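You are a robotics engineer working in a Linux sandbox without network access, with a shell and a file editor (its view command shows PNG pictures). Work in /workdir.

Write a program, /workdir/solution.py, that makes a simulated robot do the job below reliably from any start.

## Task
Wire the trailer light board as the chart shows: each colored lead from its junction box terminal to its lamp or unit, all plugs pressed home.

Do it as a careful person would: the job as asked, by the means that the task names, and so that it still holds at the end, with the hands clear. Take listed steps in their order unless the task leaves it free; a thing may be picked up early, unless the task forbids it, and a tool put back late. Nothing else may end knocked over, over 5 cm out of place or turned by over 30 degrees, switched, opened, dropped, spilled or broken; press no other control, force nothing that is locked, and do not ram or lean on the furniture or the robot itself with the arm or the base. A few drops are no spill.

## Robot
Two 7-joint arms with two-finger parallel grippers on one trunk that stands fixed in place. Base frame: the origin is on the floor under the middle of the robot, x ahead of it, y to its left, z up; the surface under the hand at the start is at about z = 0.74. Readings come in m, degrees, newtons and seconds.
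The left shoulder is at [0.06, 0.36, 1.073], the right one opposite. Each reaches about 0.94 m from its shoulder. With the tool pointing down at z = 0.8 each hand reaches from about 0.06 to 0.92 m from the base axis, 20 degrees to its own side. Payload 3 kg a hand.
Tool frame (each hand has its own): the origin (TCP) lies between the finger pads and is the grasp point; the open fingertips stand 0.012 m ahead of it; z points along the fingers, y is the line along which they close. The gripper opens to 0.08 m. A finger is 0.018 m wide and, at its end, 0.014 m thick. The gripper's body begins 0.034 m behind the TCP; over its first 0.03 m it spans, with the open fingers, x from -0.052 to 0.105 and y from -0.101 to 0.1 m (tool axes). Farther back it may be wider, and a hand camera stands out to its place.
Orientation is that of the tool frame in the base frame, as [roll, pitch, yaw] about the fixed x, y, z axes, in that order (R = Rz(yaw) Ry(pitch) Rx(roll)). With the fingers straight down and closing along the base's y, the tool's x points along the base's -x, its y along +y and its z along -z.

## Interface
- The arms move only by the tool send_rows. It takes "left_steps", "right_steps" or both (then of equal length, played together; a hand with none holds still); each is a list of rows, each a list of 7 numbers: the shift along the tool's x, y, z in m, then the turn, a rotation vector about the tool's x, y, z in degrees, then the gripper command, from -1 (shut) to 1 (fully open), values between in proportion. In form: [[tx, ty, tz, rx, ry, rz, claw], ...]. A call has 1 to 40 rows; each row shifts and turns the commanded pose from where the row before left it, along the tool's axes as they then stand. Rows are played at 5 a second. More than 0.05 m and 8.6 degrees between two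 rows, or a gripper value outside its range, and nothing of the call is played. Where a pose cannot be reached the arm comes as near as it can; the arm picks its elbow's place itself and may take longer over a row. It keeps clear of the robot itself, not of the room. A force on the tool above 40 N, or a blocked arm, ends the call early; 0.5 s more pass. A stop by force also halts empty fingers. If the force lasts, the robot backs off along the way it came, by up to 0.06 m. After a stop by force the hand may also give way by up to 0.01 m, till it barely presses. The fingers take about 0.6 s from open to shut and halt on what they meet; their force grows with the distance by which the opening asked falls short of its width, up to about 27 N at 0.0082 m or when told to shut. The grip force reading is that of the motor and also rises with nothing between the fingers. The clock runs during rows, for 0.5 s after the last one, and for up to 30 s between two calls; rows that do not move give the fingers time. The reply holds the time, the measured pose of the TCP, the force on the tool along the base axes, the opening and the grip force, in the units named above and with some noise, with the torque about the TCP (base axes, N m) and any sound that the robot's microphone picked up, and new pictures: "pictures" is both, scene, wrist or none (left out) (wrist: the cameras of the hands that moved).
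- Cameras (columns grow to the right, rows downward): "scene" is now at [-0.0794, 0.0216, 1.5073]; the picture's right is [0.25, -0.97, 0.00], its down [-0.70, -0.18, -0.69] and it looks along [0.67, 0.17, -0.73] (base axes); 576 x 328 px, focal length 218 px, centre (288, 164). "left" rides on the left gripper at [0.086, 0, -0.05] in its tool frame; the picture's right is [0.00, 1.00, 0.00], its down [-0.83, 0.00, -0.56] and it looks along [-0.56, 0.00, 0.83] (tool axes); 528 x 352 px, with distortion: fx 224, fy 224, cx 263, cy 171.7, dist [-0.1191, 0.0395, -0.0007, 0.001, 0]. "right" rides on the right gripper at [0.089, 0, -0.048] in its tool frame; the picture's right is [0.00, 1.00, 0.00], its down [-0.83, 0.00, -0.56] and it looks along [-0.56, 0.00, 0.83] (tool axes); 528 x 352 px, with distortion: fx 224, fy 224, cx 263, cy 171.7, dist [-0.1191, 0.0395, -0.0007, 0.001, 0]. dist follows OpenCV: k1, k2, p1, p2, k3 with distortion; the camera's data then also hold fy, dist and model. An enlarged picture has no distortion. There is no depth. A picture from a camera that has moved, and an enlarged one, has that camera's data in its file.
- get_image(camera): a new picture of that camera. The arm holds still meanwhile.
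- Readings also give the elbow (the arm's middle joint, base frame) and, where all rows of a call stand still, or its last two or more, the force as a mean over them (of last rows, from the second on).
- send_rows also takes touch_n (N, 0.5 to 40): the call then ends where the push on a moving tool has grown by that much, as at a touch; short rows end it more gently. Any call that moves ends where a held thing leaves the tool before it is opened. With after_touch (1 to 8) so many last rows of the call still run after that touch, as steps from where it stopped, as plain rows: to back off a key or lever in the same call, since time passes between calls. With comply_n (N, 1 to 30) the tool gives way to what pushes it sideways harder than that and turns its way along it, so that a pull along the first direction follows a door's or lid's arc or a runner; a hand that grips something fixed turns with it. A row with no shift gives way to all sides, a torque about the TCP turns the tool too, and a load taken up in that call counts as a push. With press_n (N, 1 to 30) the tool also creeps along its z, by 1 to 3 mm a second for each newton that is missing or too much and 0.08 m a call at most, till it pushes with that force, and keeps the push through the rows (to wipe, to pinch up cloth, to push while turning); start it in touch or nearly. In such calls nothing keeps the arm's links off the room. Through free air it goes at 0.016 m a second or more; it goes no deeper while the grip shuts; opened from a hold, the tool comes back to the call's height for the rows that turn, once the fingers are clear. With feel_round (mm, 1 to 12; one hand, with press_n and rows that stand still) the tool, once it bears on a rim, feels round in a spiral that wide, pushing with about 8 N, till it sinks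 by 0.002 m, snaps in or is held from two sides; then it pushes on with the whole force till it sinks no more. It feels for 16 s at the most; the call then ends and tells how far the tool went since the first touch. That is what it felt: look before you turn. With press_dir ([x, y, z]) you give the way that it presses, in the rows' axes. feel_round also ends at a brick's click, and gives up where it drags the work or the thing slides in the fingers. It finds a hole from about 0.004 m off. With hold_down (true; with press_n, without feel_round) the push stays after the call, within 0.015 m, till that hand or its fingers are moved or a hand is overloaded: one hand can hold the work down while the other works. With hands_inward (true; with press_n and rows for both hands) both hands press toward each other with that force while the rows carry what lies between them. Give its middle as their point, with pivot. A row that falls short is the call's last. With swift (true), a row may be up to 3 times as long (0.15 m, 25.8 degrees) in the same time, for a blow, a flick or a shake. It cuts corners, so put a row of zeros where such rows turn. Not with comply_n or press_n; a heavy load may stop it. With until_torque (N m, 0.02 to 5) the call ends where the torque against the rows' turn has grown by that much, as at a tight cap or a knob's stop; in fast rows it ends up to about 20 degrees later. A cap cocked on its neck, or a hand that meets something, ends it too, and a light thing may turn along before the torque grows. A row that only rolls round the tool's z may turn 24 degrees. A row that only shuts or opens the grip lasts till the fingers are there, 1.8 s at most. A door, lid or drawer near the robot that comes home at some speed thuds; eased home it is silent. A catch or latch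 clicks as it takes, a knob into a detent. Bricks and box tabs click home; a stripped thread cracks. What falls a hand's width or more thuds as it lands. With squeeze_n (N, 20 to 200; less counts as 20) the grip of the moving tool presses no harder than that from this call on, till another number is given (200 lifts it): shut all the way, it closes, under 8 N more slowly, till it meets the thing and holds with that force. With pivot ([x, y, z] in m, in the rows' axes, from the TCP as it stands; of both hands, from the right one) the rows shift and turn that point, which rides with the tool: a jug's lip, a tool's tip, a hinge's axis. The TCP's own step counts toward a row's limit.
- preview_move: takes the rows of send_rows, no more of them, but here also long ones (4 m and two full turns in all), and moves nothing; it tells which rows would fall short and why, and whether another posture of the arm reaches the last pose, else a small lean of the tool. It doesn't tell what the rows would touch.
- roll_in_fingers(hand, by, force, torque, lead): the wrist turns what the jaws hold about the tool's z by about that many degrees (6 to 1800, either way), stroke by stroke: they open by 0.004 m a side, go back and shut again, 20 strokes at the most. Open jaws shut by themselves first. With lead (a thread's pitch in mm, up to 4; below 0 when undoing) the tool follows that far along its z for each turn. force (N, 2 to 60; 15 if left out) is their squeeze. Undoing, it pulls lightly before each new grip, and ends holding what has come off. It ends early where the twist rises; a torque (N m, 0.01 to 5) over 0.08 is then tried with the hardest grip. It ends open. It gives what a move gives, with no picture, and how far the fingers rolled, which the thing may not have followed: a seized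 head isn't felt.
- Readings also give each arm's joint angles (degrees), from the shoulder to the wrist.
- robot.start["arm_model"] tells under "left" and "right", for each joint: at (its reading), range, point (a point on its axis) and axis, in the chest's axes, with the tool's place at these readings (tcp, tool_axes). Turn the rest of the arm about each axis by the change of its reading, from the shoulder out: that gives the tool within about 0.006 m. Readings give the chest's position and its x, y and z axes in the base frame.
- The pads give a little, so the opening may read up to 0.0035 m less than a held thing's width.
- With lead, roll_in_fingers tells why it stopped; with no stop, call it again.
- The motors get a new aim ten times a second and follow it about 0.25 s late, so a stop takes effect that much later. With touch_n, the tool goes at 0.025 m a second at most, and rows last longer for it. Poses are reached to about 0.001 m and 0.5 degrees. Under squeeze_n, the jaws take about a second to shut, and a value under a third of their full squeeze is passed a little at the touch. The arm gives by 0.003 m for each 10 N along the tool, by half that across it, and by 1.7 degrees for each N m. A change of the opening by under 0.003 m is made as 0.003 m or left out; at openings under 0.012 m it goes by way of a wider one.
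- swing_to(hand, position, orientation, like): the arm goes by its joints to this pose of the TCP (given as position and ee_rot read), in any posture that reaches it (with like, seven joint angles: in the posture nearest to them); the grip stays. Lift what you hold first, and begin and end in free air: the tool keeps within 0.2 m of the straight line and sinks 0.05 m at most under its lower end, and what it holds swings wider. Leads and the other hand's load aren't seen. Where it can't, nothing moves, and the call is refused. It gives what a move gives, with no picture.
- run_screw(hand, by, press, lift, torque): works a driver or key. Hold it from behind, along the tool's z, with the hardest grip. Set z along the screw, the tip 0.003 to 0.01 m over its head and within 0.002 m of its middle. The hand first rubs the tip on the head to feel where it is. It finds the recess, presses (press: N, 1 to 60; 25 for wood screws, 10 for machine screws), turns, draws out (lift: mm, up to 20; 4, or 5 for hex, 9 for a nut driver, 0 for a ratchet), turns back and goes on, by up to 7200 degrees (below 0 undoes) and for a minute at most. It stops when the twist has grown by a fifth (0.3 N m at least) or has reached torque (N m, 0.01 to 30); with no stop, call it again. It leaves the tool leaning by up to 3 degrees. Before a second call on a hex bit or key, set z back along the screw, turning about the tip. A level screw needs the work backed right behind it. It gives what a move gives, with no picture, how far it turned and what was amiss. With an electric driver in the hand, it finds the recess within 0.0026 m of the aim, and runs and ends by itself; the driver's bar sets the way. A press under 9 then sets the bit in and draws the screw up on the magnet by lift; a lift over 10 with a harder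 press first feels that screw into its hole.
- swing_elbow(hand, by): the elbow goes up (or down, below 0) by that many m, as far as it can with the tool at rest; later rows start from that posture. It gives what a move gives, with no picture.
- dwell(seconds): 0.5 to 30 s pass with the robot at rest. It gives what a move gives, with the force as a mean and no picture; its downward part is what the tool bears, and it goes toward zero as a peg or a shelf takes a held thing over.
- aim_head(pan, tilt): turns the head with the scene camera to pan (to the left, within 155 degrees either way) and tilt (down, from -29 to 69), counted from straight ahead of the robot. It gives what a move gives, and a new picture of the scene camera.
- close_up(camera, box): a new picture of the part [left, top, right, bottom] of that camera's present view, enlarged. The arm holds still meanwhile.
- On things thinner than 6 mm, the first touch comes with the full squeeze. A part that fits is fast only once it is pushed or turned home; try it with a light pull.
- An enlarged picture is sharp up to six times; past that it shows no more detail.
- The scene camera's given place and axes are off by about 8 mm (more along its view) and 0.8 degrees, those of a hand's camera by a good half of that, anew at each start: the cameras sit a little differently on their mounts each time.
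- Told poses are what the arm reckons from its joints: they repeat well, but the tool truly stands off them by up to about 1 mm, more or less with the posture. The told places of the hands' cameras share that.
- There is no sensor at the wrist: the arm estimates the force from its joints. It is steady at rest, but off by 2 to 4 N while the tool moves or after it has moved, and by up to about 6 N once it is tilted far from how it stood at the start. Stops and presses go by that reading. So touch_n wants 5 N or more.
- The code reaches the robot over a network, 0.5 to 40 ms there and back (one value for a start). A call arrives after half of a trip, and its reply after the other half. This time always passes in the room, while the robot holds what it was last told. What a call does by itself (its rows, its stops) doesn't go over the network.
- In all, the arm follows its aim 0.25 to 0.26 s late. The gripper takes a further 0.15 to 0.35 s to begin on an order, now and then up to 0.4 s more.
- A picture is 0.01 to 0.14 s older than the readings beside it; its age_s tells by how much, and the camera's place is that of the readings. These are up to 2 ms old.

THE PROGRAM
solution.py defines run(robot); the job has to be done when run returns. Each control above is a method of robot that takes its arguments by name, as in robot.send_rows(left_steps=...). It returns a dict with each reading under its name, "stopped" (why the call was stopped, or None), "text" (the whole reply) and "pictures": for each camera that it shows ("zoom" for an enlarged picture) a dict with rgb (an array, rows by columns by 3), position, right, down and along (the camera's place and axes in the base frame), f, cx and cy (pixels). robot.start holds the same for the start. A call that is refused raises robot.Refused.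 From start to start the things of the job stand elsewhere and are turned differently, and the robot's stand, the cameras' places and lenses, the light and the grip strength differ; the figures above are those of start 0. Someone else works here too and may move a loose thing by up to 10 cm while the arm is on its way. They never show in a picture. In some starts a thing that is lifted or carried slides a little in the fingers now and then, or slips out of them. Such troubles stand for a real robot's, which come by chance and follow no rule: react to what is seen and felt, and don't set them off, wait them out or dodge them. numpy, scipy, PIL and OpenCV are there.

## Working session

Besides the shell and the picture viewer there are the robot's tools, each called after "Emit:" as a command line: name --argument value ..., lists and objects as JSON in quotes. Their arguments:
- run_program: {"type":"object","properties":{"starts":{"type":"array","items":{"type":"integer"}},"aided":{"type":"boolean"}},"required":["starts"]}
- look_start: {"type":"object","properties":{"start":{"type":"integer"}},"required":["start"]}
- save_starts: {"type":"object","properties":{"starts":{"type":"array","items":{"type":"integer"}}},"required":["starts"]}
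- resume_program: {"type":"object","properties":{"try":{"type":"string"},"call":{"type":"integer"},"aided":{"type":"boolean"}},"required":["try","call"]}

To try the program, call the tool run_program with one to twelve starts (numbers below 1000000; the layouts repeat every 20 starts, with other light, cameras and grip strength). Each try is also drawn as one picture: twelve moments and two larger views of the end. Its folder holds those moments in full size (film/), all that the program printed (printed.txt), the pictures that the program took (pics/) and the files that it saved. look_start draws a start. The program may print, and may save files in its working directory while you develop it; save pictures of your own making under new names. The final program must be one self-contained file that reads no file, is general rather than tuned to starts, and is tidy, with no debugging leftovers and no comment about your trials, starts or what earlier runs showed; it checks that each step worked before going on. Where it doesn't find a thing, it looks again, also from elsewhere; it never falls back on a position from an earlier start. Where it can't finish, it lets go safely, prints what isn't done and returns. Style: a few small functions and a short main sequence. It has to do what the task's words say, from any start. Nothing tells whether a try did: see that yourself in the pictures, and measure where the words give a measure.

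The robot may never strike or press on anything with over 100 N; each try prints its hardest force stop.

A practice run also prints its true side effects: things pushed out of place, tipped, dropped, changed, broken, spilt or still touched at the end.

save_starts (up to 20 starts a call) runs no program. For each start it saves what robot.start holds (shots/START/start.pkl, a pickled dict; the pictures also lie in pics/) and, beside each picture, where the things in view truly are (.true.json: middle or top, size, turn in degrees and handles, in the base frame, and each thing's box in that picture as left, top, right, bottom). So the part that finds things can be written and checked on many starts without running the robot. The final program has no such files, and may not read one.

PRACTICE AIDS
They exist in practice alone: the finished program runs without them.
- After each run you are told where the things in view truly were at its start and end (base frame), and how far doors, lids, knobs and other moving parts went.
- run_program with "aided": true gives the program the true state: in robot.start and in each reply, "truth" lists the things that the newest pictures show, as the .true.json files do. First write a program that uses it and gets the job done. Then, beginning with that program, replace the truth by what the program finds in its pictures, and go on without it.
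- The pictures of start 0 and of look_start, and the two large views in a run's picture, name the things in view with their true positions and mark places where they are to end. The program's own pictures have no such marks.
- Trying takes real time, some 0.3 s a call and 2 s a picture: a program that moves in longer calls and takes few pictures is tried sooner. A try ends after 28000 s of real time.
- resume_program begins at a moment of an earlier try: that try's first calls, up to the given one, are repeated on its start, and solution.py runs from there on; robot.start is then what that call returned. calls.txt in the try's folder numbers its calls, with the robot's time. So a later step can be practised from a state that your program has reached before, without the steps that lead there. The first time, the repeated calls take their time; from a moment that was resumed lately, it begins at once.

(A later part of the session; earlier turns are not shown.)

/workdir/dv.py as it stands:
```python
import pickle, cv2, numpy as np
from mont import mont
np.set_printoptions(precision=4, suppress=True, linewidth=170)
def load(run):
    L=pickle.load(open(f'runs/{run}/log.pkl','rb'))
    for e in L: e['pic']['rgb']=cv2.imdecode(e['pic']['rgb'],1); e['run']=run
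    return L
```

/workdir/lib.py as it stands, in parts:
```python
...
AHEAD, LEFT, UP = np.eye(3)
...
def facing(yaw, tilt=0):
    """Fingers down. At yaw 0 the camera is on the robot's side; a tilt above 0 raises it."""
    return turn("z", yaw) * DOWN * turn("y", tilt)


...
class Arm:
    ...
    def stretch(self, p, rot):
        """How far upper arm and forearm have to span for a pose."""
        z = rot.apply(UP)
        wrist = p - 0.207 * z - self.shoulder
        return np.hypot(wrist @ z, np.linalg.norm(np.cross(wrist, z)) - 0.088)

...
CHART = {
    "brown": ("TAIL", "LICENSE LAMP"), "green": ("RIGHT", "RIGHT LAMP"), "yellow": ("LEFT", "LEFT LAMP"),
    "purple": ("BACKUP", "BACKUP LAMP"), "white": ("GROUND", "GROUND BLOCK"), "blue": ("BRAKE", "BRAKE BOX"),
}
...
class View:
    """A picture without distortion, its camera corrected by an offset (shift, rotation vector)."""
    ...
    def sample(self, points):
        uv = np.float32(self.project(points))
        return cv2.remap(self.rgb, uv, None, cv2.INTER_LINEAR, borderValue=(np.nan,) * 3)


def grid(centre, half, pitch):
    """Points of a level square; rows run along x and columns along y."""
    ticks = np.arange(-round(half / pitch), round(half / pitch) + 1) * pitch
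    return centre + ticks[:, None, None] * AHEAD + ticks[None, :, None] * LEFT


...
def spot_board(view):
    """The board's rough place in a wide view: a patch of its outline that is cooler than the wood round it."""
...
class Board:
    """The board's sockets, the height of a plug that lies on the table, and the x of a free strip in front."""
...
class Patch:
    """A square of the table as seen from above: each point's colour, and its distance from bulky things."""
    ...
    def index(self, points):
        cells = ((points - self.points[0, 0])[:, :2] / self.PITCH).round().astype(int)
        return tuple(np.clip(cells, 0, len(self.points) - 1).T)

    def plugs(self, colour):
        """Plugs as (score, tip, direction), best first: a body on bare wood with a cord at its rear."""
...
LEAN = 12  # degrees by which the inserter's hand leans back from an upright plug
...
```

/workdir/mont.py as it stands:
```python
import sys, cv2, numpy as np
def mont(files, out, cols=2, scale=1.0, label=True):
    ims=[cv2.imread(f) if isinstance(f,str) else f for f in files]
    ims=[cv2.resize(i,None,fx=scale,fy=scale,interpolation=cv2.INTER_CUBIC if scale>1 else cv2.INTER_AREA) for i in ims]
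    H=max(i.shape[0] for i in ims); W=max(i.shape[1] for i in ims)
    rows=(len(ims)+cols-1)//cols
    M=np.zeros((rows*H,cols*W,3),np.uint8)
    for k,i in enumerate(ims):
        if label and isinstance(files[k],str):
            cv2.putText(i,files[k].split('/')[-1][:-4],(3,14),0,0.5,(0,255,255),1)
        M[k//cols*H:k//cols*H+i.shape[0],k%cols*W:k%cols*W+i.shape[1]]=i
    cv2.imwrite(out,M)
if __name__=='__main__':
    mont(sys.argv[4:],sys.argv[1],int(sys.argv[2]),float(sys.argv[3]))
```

View /workdir/view/a.png

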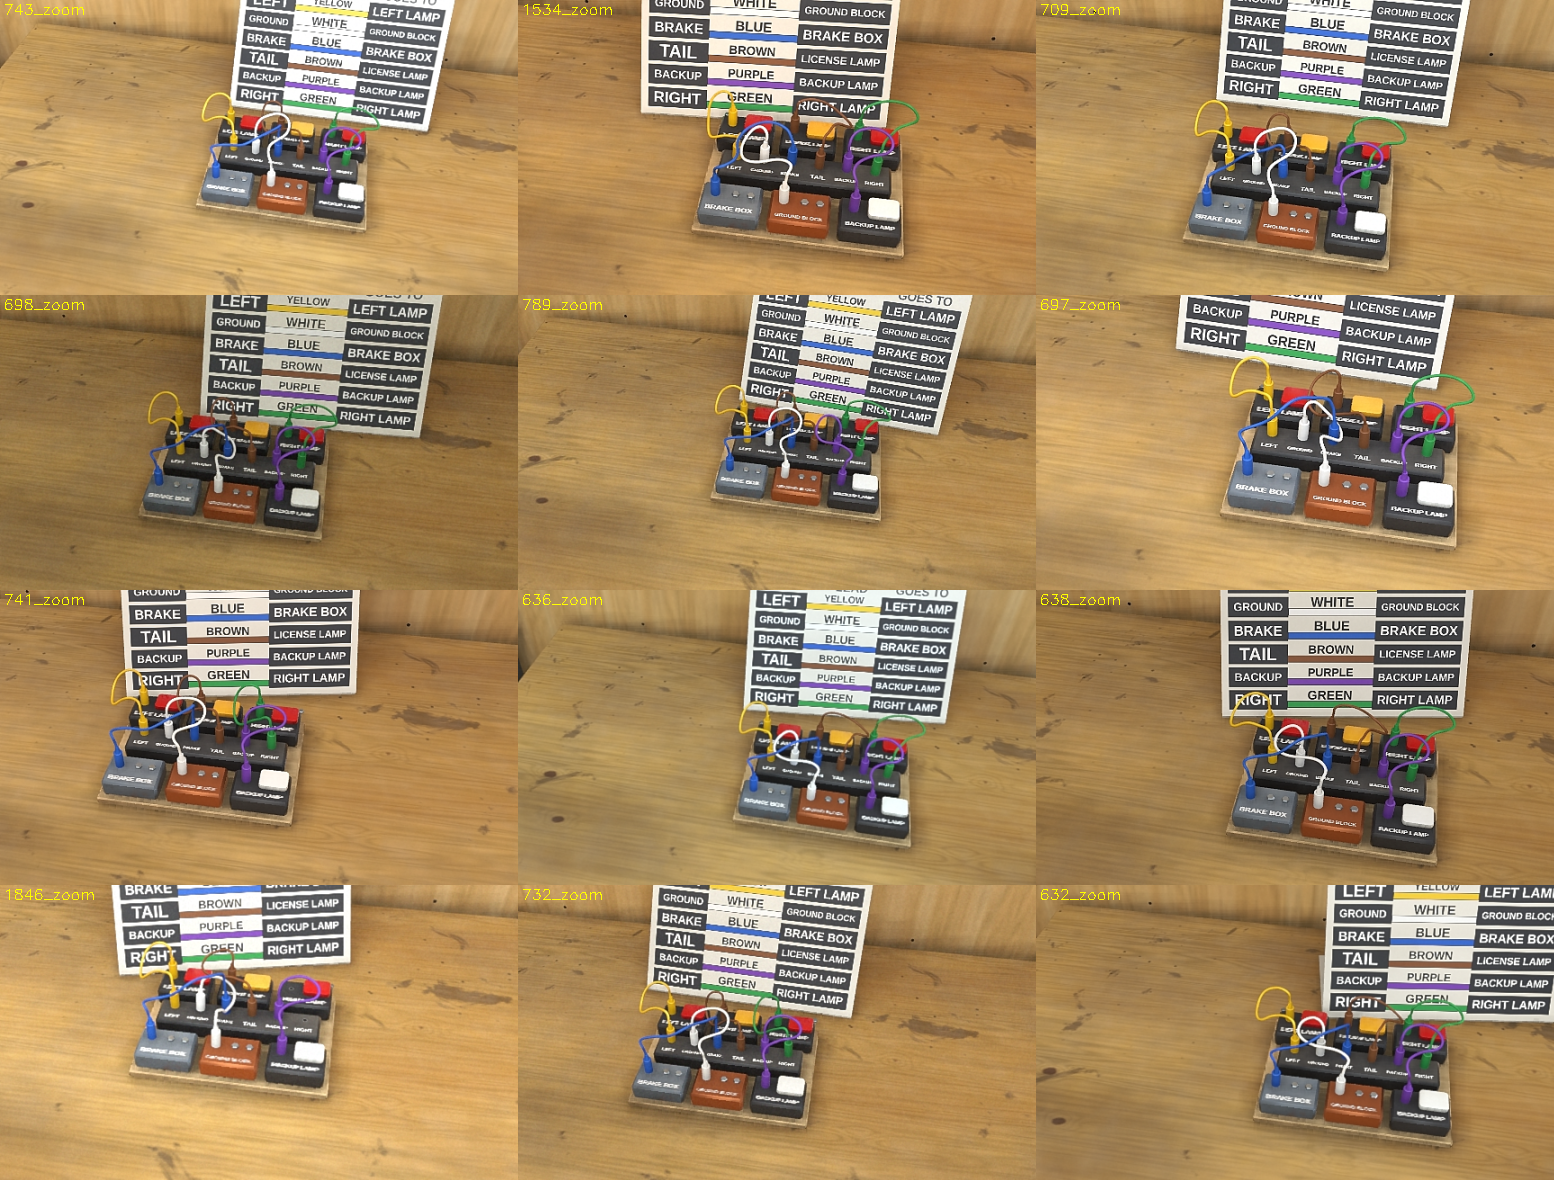

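```bash
cd /workdir; cat t_spot2.py | head -20; cat > t_reach2.py <<'E'
from lib import *
import pickle
np.set_printoptions(precision=3,suppress=True,linewidth=200)
arms=[Arm(None,{},n) for n in ('left','right')]
for s in range(20):
    st=pickle.load(open(f'shots/{s}/start.pkl','rb'))
    b=spot_board(View(st['pictures']['scene']))
    x=0.655+0.05*round((b[0]+0.012-0.655)/0.05); y=0.03+0.05*round((b[1]-0.03)/0.05)
    B=Board(np.r_[x,y,0.782,0])
    out=[]
    for c,names in CHART.items():
        S=[[a.stretch(B.sockets[n]+0.03*UP,facing(0,-LEAN)) for n in names] for a in arms]
        k=int(np.argmin([max(q) for q in S]))
        out.append('%s %s %.3f %.3f'%(c[:2],'lr'[k],*S[k]))
    print(s,b[:2],'(%.3f %.2f)'%(x,y),' | '.join(out[:4]))
E
python3 t_reach2.py; grep -h "board left" runs/019_*/log.txt | cut -c1-70
```

```text
from lib import *
from dv import *
import glob,time
runs=[r.split('/')[1] for r in sorted(glob.glob('runs/01[23]_*'))]
for run in runs[:8]:
    L=load(run); line=run[4:]+' '
    M=[]
    for a in ('left','right'):
        E=[e for e in L if e['tag']=='scan' and e['arm']==a]
        M.append(colour_map([View(e['pic'],e['offset']) for e in E],E[0]['centre'],0.33))
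    B=(M[0][0][220,220]+M[1][0][220,220])/2-[0.02*(run[2]=='3'),0,0]
    F=[f for m in M for f in spot_plugs(*m,'white') if f[0]>0.45]
    print(run,[(round(float(f[0]),2),(f[1]-B)[:2].round(2).tolist()) for f in F])
0 [0.65  0.196] (0.655 0.18) br l 0.507 0.565 | gr l 0.540 0.596 | ye l 0.477 0.549 | pu l 0.522 0.457
1 [ 0.634 -0.02 ] (0.655 -0.02) br l 0.600 0.639 | gr r 0.519 0.599 | ye l 0.535 0.596 | pu r 0.536 0.461
2 [0.698 0.024] (0.705 0.03) br l 0.615 0.661 | gr r 0.584 0.664 | ye l 0.561 0.626 | pu r 0.603 0.529
3 [0.622 0.028] (0.655 0.03) br l 0.572 0.616 | gr r 0.540 0.619 | ye l 0.515 0.579 | pu r 0.560 0.487
4 [0.622 0.076] (0.655 0.08) br l 0.547 0.596 | gr l 0.591 0.639 | ye l 0.499 0.565 | pu l 0.568 0.510
5 [0.622 0.144] (0.655 0.13) br l 0.525 0.579 | gr l 0.564 0.616 | ye l 0.486 0.555 | pu l 0.544 0.482
6 [0.65  0.024] (0.655 0.03) br l 0.572 0.616 | gr r 0.540 0.619 | ye l 0.515 0.579 | pu r 0.560 0.487
7 [0.65  0.088] (0.655 0.08) br l 0.547 0.596 | gr l 0.591 0.639 | ye l 0.499 0.565 | pu l 0.568 0.510
8 [0.618 0.076] (0.605 0.08) br l 0.504 0.550 | gr l 0.551 0.596 | ye l 0.452 0.517 | pu l 0.526 0.472
9 [0.654 0.132] (0.655 0.13) br l 0.525 0.579 | gr l 0.564 0.616 | ye l 0.486 0.555 | pu l 0.544 0.482
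10 [0.682 0.056] (0.705 0.08) br l 0.591 0.642 | gr l 0.632 0.682 | ye l 0.546 0.613 | pu l 0.611 0.551
11 [0.758 0.176] (0.755 0.18) br l 0.601 0.662 | gr l 0.630 0.689 | ye l 0.575 0.648 | pu l 0.614 0.546
12 [0.614 0.08 ] (0.605 0.08) br l 0.504 0.550 | gr l 0.551 0.596 | ye l 0.452 0.517 | pu l 0.526 0.472
13 [0.67  0.188] (0.705 0.18) br l 0.554 0.613 | gr l 0.584 0.642 | ye l 0.526 0.598 | pu l 0.568 0.501
14 [ 0.618 -0.004] (0.605 -0.02) br l 0.560 0.596 | gr r 0.474 0.553 | ye l 0.492 0.550 | pu r 0.492 0.419
15 [0.634 0.032] (0.655 0.03) br l 0.572 0.616 | gr r 0.540 0.619 | ye l 0.515 0.579 | pu r 0.560 0.487
16 [0.682 0.044] (0.705 0.03) br l 0.615 0.661 | gr r 0.584 0.664 | ye l 0.561 0.626 | pu r 0.603 0.529
17 [0.73  0.128] (0.755 0.13) br l 0.617 0.674 | gr l 0.651 0.706 | ye l 0.583 0.653 | pu l 0.633 0.568
18 [0.634 0.172] (0.655 0.18) br l 0.507 0.565 | gr l 0.540 0.596 | ye l 0.477 0.549 | pu l 0.522 0.457
19 [0.622 0.092] (0.655 0.08) br l 0.547 0.596 | gr l 0.591 0.639 | ye l 0.499 0.565 | pu l 0.568 0.510
24 #16 board left [682.  36.] [703.8  30.7 781. ] [-3.2  4.4 -8.4  1.4
24 #17 board left [634.  48.] [655.6  30.4 781.5] [-2.4 -4.9  1.5  8.5
23 #16 board left [614.  84.] [654.3  79.7 781.3] [ 1.   2.7  0.7  3.3
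26 #18 board left [638. 120.] [655.6 130.4 781.7] [  1.3   0.5 -13.2  
23 #16 board left [686.  44.] [704.8  29.5 781.2] [-0.1  4.1 11.7  4.8
24 #17 board left [678.  36.] [704.5  30.9 780.6] [-3.5 -3.7  4.9  5.5
24 #17 board left [658. 176.] [704.8 180.7 781.3] [ -0.5  -1.1   3.4 -
22 #16 board left [634.  -8.] [656.  -18.5 782.1] [-4.4  0.9 -2.8  7.2
28 #18 board left [622.  24.] [654.7  29.9 780.4] [-3.5  3.8  0.1  7.3
22 #16 board left [714. 136.] [755.3 131.8 781.4] [ -1.3  -2.5  -0.1  
24 #17 board left [642. 172.] [654.9 178.9 781.1] [ 0.6 -1.3  0.6  5.9
23 #16 board left [634. -16.] [654.  -21.  781.5] [-5.  -1.3 -1.1  3.9
```

```bash
cd /workdir; grep -v " press " runs/019_start42/log.txt | sed -n 20,32p | sed 's/  */ /g' | cut -c1-200;  grep -v " press " runs/019_start46/log.txt | sed -n 20,32p | sed 's/  */ /g' | cut -c1-200; python3 - <<'E'
from dv import *
fs=[]
for run,t in (('019_start42',316),('019_start46',308)):
    L=load(run)
    S=[e for e in L if e['tag']=='scan' and t-35<e['t']<t]
    N=[e for e in L if e['tag']=='near' and abs(e['t']-t)<3]
    print(len(S),len(N),[ (t_['centre'],t_['yaw'],t_['tilt']) for t_ in N[0]['truth'] if t_['name']=='brown plug'])
    fs+= [S[0]['pic']['rgb'][:,:,::-1].copy(),S[5]['pic']['rgb'][:,:,::-1].copy(),N[0]['pic']['rgb'][:,:,::-1].copy()]
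mont(fs,'view/a.png',3,0.9)
E
```

```text
194 #108 clear_hands 
216 #121 inspect: hidden set()
226 #135 ===== brown left [ 49.5 221.6 -35. ] flip -1 lean 0 relay
244 #136 pick 
246 #138 seen near [757.7 275.6 746. ] dir -107 ('err along/across/z', array([-1.7, 0.2, -1. ]), 'ang -5 tilt 90')
250 #141 clear_hands 
252 #143 hoist 
255 #144 lay 
286 #158 inspect: hidden set()
296 #172 ===== brown right [-269.5 -1.4 -35. ] flip 1 lean 0 direct
314 #173 pick 
316 #175 seen near [432.7 52.9 747.5] dir 87 ('err along/across/z', array([-1. , -0.7, 0.5]), 'ang 4 tilt 90')
316 #175 TROUBLE in pick the brown plug has moved
189 #106 clear_hands 
211 #119 inspect: hidden set()
221 #133 ===== brown left [ 57. 206.6 -35. ] flip -1 lean 0 relay
239 #134 pick 
241 #136 seen near [766.4 259.5 746.2] dir -96 ('err along/across/z', array([-0.7, 1.3, -0.8]), 'ang 3 tilt 90')
247 #139 clear_hands 
248 #141 hoist 
252 #142 lay 
280 #156 inspect: hidden set()
290 #170 ===== brown right [-263.5 0.1 -35. ] flip 1 lean 0 direct
307 #171 pick 
308 #173 seen near [439.1 50.8 747.6] dir 86 ('err along/across/z', array([-1.2, -0.1, 0.6]), 'ang 5 tilt 90')
308 #173 TROUBLE in pick the brown plug has moved
8 1 [([0.432, 0.054, 0.747], 173.0, 90), ([0.42, -0.207, 0.748], -36.0, 84)]
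8 1 [([0.439, 0.052, 0.747], 171.0, 90), ([0.421, -0.208, 0.748], -52.0, 84)]
```

View /workdir/view/a.png

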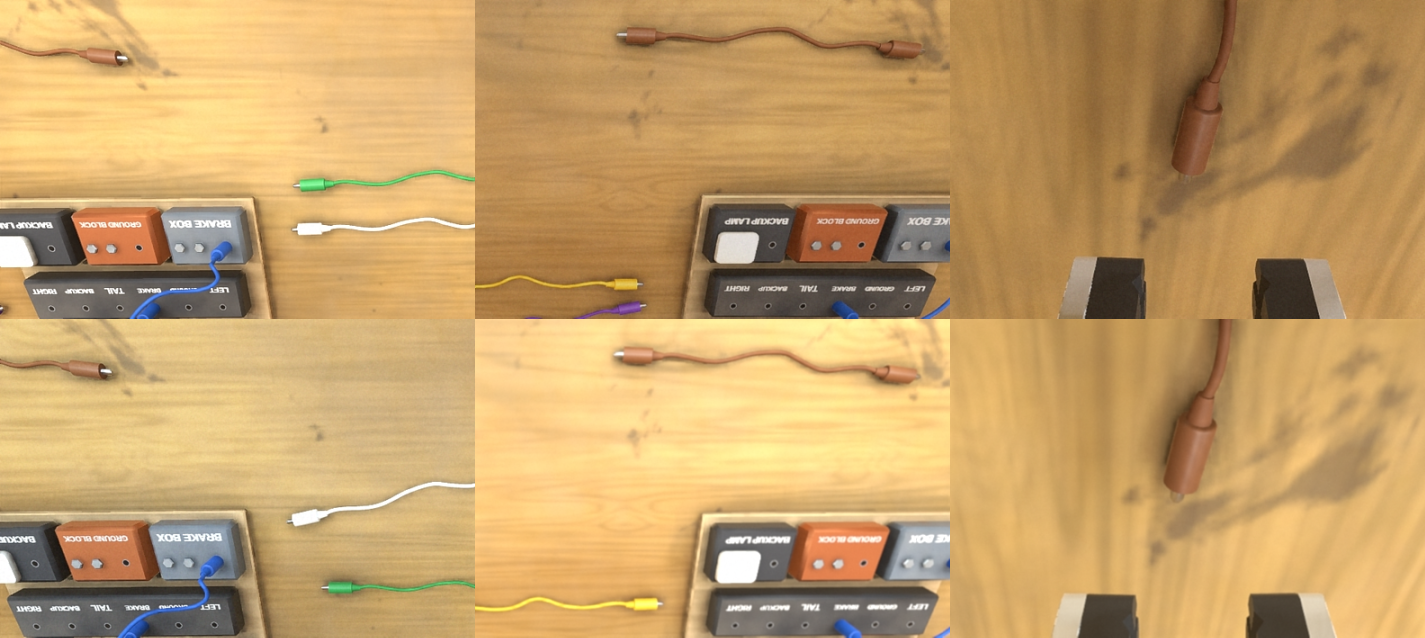

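```bash
cd /workdir; cat > t_top.py <<'E'
import sys
from lib import *
from dv import *
def top(L,t,half=0.62,pitch=0.002):
    S=[e for e in L if e['tag']=='scan' and t-25<e['t']<=t+1][-8:]
    P=grid(np.array([0.65,0.08,0.747]),half,pitch)[130:500]
    I=np.nanmean([View(e['pic'],e['offset']).sample(P) for e in S],axis=0)
    return np.ascontiguousarray(np.uint8(np.nan_to_num(I))[::-1,::-1,::-1])
if __name__=='__main__':
    L=load(sys.argv[1])
    mont([top(L,float(t)) for t in sys.argv[2:]],'view/a.png',2,1.0)
E
python3 t_top.py 019_start55 235 397 2>/dev/null
```

```text
(no output)
```

View /workdir/view/a.png

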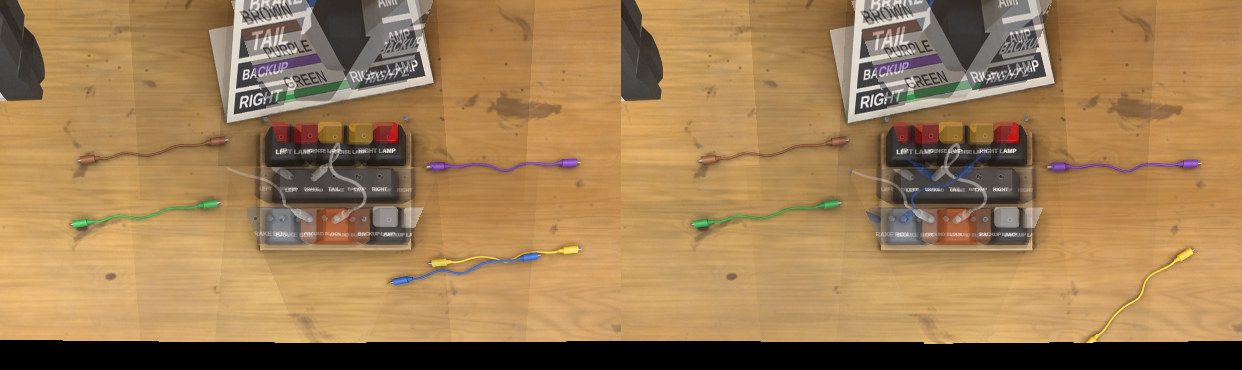

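```bash
cd /workdir; python3 - <<'E' 2>/dev/null
from t_top import *
import json
L=load('019_start55')
T=json.load(open('shots/15/pics/000_scene.true.json'))['things']
print([(t['name'],t['centre']) for t in T if t['name'] in('yellow plug','blue plug')])
ims=[top(L,65),top(L,235)]
mont(ims,'view/a.png',2,1.0)
# has any lead jumped between scans in any run?
import glob
for d in sorted(glob.glob('runs/019_*')):
    L=load(d[5:]); last={}; out=[]
    for e in L:
        if e['tag']!='scan': continue
        for t in e['truth']:
            if t['name'].endswith('lead'):
                c=np.array(t['centre'])
                if t['name'] in last and 0.02<np.linalg.norm(c-last[t['name']])<0.13 and c[2]<0.75: out.append((t['name'],int(e['t']),(c-last[t['name']])[:2].round(3).tolist()))
                last[t['name']]=c
    print(d,out)
E
```

```text
[('yellow plug', [0.503, -0.178, 0.747]), ('yellow plug', [0.529, -0.438, 0.747]), ('blue plug', [0.466, -0.102, 0.747])]
runs/019_start42 []
runs/019_start43 []
runs/019_start44 []
runs/019_start45 []
runs/019_start46 []
runs/019_start50 []
runs/019_start53 []
runs/019_start54 []
runs/019_start55 [('yellow lead', 387, [-0.08, -0.019])]
runs/019_start57 [('white lead', 1053, [0.011, -0.106]), ('white lead', 1114, [0.009, 0.105]), ('green lead', 1706, [0.02, 0.002]), ('green lead', 1826, [-0.039, -0.001])]
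runs/019_start58 []
runs/019_start61 []
```

View /workdir/view/a.png

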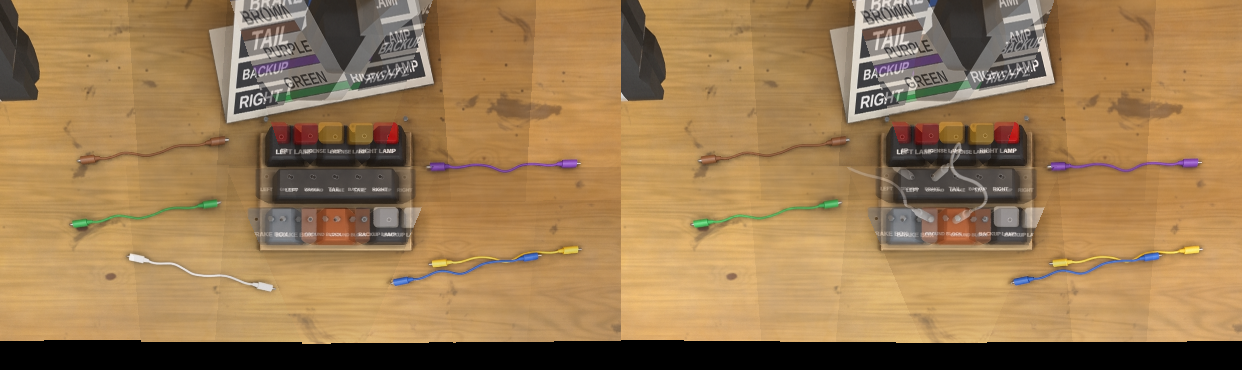

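```bash
cd /workdir; python3 - <<'E' 2>/dev/null
from lib import *
from mont import mont
import pickle
ims=[]
for s in range(20):
    st=pickle.load(open(f'shots/{s}/start.pkl','rb'))
    P=grid(np.array([0.65,0.08,0.747]),0.66,0.003)[100:320]
    I=View(st['pictures']['scene']).sample(P)
    im=np.ascontiguousarray(np.uint8(np.nan_to_num(I))[::-1,::-1,::-1]); cv2.putText(im,str(s),(3,16),0,0.6,(0,255,255),2); ims.append(im)
mont(ims,'view/a.png',4,1.0)
E
```

```text
(no output)
```

View /workdir/view/a.png

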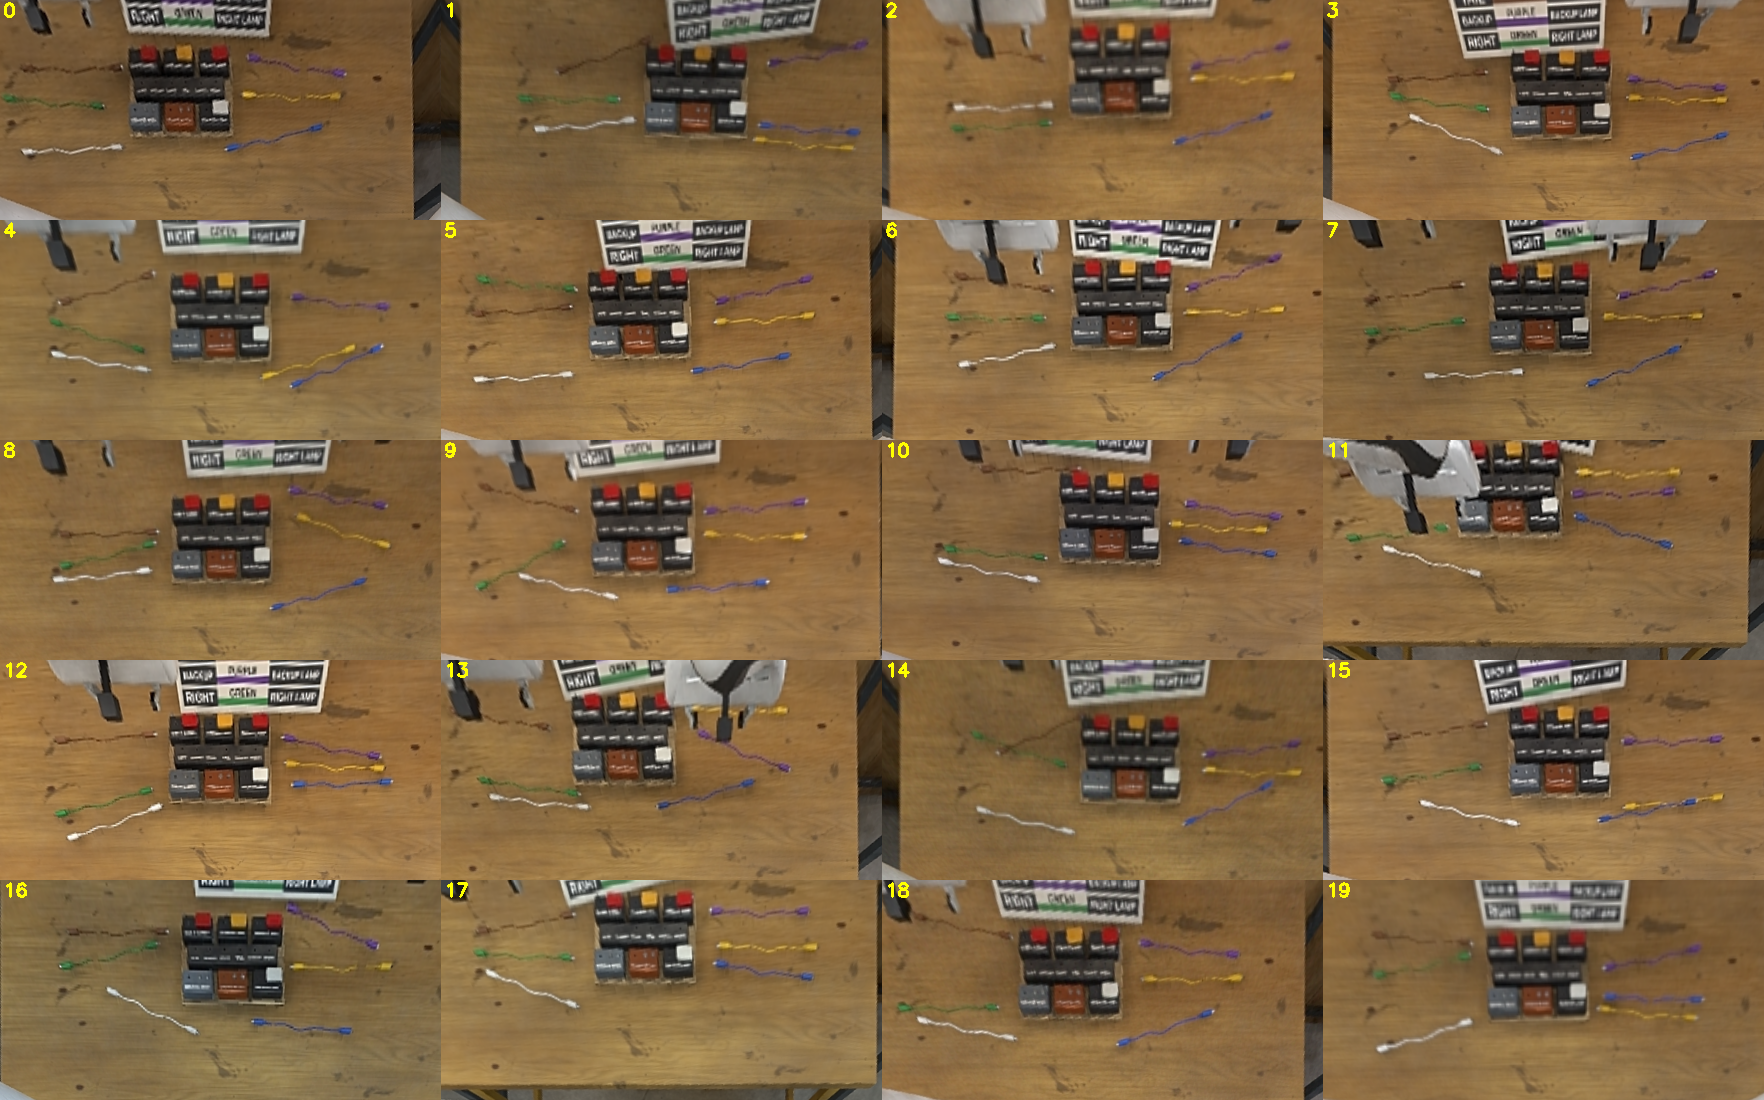

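```bash
cd /workdir; cat > t_whole.py <<'E'
from lib import *
from dv import *
import glob,sys,pickle,os
from multiprocessing import Pool
def patches(run):
    L=load(run); out=[]
    for a in ('left','right'):
        E=[e for e in L if e['tag']=='scan' and e['arm']==a][:4]
        c=np.mean([e['point'] for e in E],axis=0)
        out.append(Patch([View(e['pic'],e['offset']) for e in E],c,0.345))
    return out
def f(run):
    line=run[4:]+' '
    P=patches(run)
    for p in P:
        for col in CHART:
            for s,tip,d in p.plugs(col):
                parts=ndimage.label(p.names==col,np.ones((3,3)))[0]
                part=parts==parts[p.index(np.array([tip-0.0235*d]))]
                line+='%s %.2f '%(col[:2],np.linalg.norm(p.points[part]-tip,axis=1).max())
    if run.endswith('55'):
        C=dict(white=(255,255,255),blue=(255,0,0),purple=(200,0,200),green=(0,200,0),brown=(20,60,140),yellow=(0,255,255),wood=(90,90,90),other=(0,0,0))
        I=np.zeros(P[1].names.shape+(3,),np.uint8)
        for k,v in C.items(): I[P[1].names==k]=v
        cv2.imwrite('view/a.png',cv2.resize(I[::-1,::-1][230:400,80:420],None,fx=4,fy=4,interpolation=cv2.INTER_NEAREST))
    return line
runs=[r.split('/')[1] for r in sorted(glob.glob('runs/01[69]_*'))]
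for l in Pool(4).map(f,runs): print(l)
E
OMP_NUM_THREADS=1 python3 t_whole.py
```

```text
start40 br 0.30 br 0.31 gr 0.30 gr 0.30 wh 0.31 wh 0.31 ye 0.30 ye 0.30 ye 0.23 pu 0.30 pu 0.30 bl 0.30 bl 0.30 
start41 br 0.31 br 0.30 gr 0.30 gr 0.30 wh 0.31 wh 0.31 ye 0.30 ye 0.30 pu 0.30 pu 0.30 bl 0.30 bl 0.30 
start51 br 0.30 br 0.30 gr 0.30 gr 0.30 wh 0.31 wh 0.30 ye 0.30 ye 0.30 pu 0.30 pu 0.30 bl 0.30 bl 0.30 
start42 br 0.30 br 0.30 gr 0.30 gr 0.30 wh 0.31 wh 0.30 ye 0.30 ye 0.30 ye 0.23 pu 0.30 pu 0.30 bl 0.30 bl 0.30 
start43 br 0.30 br 0.31 gr 0.30 gr 0.30 wh 0.30 wh 0.31 ye 0.30 ye 0.30 ye 0.23 pu 0.30 pu 0.30 bl 0.30 bl 0.30 
start44 br 0.30 br 0.30 gr 0.30 gr 0.30 wh 0.30 wh 0.31 ye 0.30 ye 0.30 pu 0.30 pu 0.30 bl 0.30 bl 0.30 
start45 br 0.30 br 0.30 gr 0.30 gr 0.30 wh 0.31 wh 0.31 ye 0.30 ye 0.30 ye 0.23 pu 0.30 pu 0.30 bl 0.30 bl 0.30 
start46 br 0.30 br 0.30 gr 0.30 gr 0.30 wh 0.31 wh 0.30 ye 0.30 ye 0.30 ye 0.23 pu 0.30 pu 0.30 bl 0.30 bl 0.30 
start50 br 0.31 br 0.31 gr 0.30 gr 0.30 wh 0.30 wh 0.31 ye 0.30 ye 0.30 ye 0.23 pu 0.30 pu 0.30 bl 0.30 bl 0.30 
start53 br 0.30 br 0.30 gr 0.30 gr 0.30 wh 0.31 wh 0.31 ye 0.30 ye 0.30 ye 0.23 ye 0.23 pu 0.30 pu 0.30 bl 0.30 bl 0.30 
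start54 br 0.30 br 0.30 gr 0.12 gr 0.18 wh 0.31 wh 0.31 ye 0.30 ye 0.30 ye 0.23 pu 0.30 pu 0.30 bl 0.30 bl 0.30 
start55 br 0.30 br 0.31 gr 0.30 gr 0.30 wh 0.31 wh 0.31 ye 0.14 ye 0.14 pu 0.30 pu 0.30 bl 0.30 bl 0.30 
start57 br 0.31 br 0.30 gr 0.30 gr 0.30 wh 0.30 wh 0.31 ye 0.30 ye 0.30 pu 0.30 pu 0.30 bl 0.30 bl 0.30 
start58 br 0.30 br 0.30 gr 0.30 gr 0.30 wh 0.30 wh 0.30 ye 0.30 ye 0.30 ye 0.23 pu 0.30 pu 0.30 bl 0.30 bl 0.30 
start61 br 0.31 br 0.30 gr 0.30 gr 0.30 wh 0.30 wh 0.31 wh 0.19 ye 0.30 ye 0.30 pu 0.30 pu 0.30 bl 0.30 bl 0.30 
```

View /workdir/view/a.png

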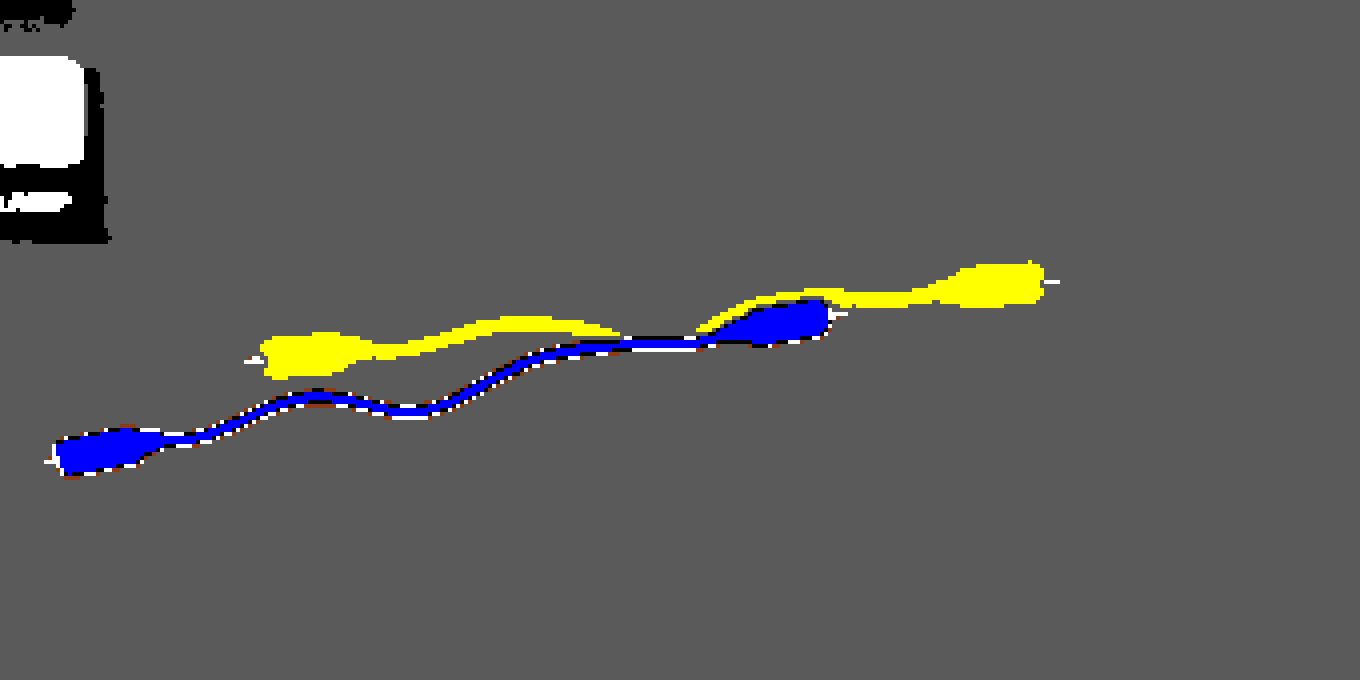

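```bash
cd /workdir; cat > t_false.py <<'E'
from lib import *
from dv import *
import glob
from multiprocessing import Pool
def f(run):
    L=load(run); S=[e for e in L if e['tag']=='scan']; out=[]
    for k in range(0,min(len(S),64)-3,4):
        E=S[k:k+4]; c=np.mean([e['point'] for e in E],axis=0)
        p=Patch([View(e['pic'],e['offset']) for e in E],c,0.345)
        T=[t for e in S[max(0,k-4):k+8] for t in e['truth'] if t['name'].endswith('plug')]
        for col in CHART:
            for s,tip,d in p.plugs(col):
                m=tip-0.0235*d
                gap=min([np.linalg.norm((t['centre']-m)[:2]) for t in T if t['name']==col+' plug'] or [9])
                if gap>0.012 and col!='green':
                    P=grid(m,0.07,0.001); I=np.nanmean([View(e['pic'],e['offset']).sample(P) for e in E],axis=0)
                    I=np.ascontiguousarray(np.uint8(np.nan_to_num(I))[::-1,::-1,::-1])
                    cv2.putText(I,'%s %s %.2f'%(run[-2:],col[:2],s),(2,10),0,0.4,(0,0,255),1)
                    out.append(('%s k%d %s %.2f %s room %.3f'%(run[-2:],k//8,col,s,(m-c+[-0.02,0.32*(1 if E[0]['arm']=='left' else -1),0])[:2].round(2),p.room[p.index(m[None])][0]),I))
    return out
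runs=[r.split('/')[1] for r in sorted(glob.glob('runs/019_*'))]
R=sum(Pool(4).map(f,runs),[])
seen=set(); keep=[]
for t,I in R:
    key=(t[:2],t.split()[2],t[t.index('['):t.index(']')])
    if key not in seen: seen.add(key); keep.append(I); print(t)
mont(keep,'view/a.png',10,1.0)
E
OMP_NUM_THREADS=1 python3 t_false.py 2>/dev/null
```

```text
Still running in the background as job /tmp/bash_jobs.1000/d356ece28578 (pid 4813).
```

View /workdir/view/a.png

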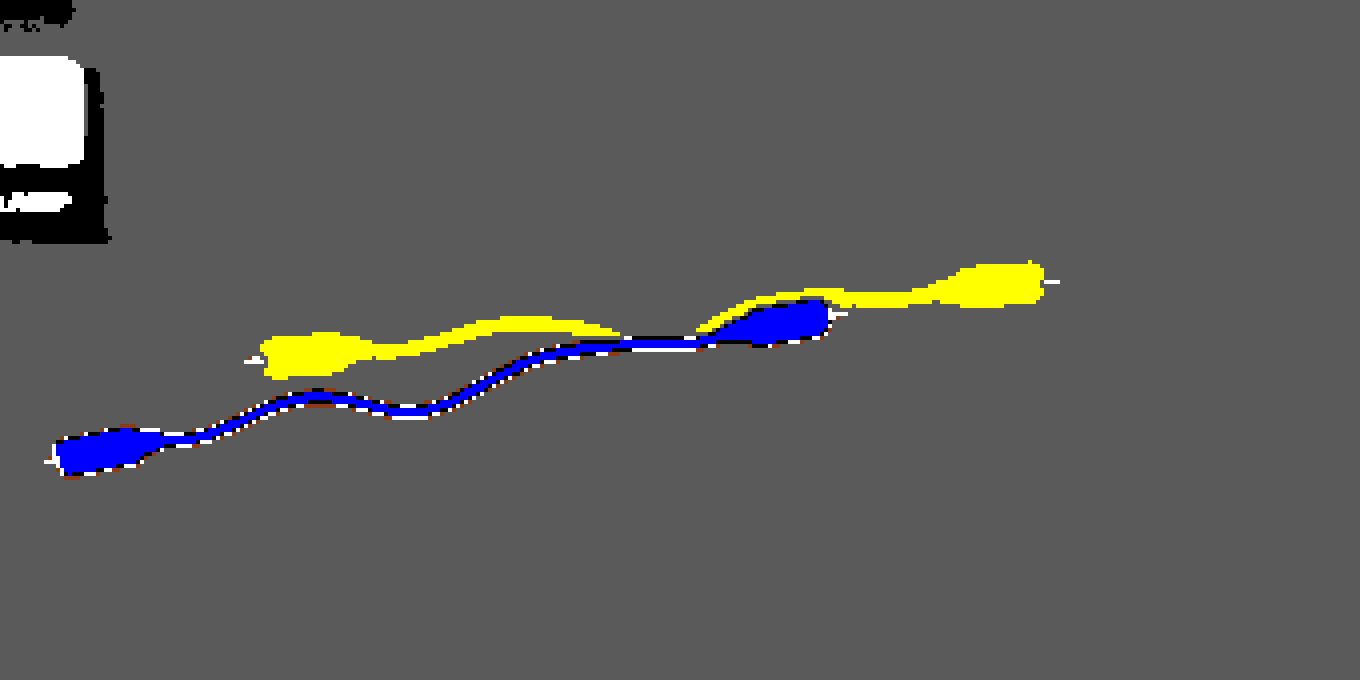

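```bash
cat /tmp/bash_jobs.1000/d356ece28578/stdout; nproc
```

```text
42 k0 yellow 0.42 [-0.01 -0.46] room 0.226
43 k0 yellow 0.49 [-0.01 -0.45] room 0.294
45 k0 yellow 0.47 [-0.01 -0.48] room 0.241
45 k2 yellow 0.41 [-0.01 -0.47] room 0.241
46 k0 yellow 0.41 [-0.01 -0.24] room 0.129
46 k2 yellow 0.40 [-0.01 -0.44] room 0.239
50 k0 yellow 0.40 [-0.01 -0.43] room 0.288
50 k4 yellow 0.42 [0.17 0.1 ] room 0.041
53 k0 yellow 0.44 [ 0.09 -0.44] room 0.206
53 k0 yellow 0.42 [ 0.1  -0.24] room 0.116
54 k0 yellow 0.44 [-0.03 -0.48] room 0.283
54 k2 yellow 0.40 [-0.02 -0.27] room 0.162
55 k2 yellow 0.49 [-0.3  -0.28] room 0.262
55 k5 yellow 0.40 [0.08 0.14] room 0.025
57 k1 yellow 0.42 [-0.02 -0.47] room 0.257
58 k0 yellow 0.44 [-0.01 -0.46] room 0.313
61 k0 white 0.51 [0.31 0.09] room 0.025
61 k1 white 0.45 [0.31 0.1 ] room 0.025
61 k3 yellow 0.40 [0.16 0.11] room 0.036
2
```

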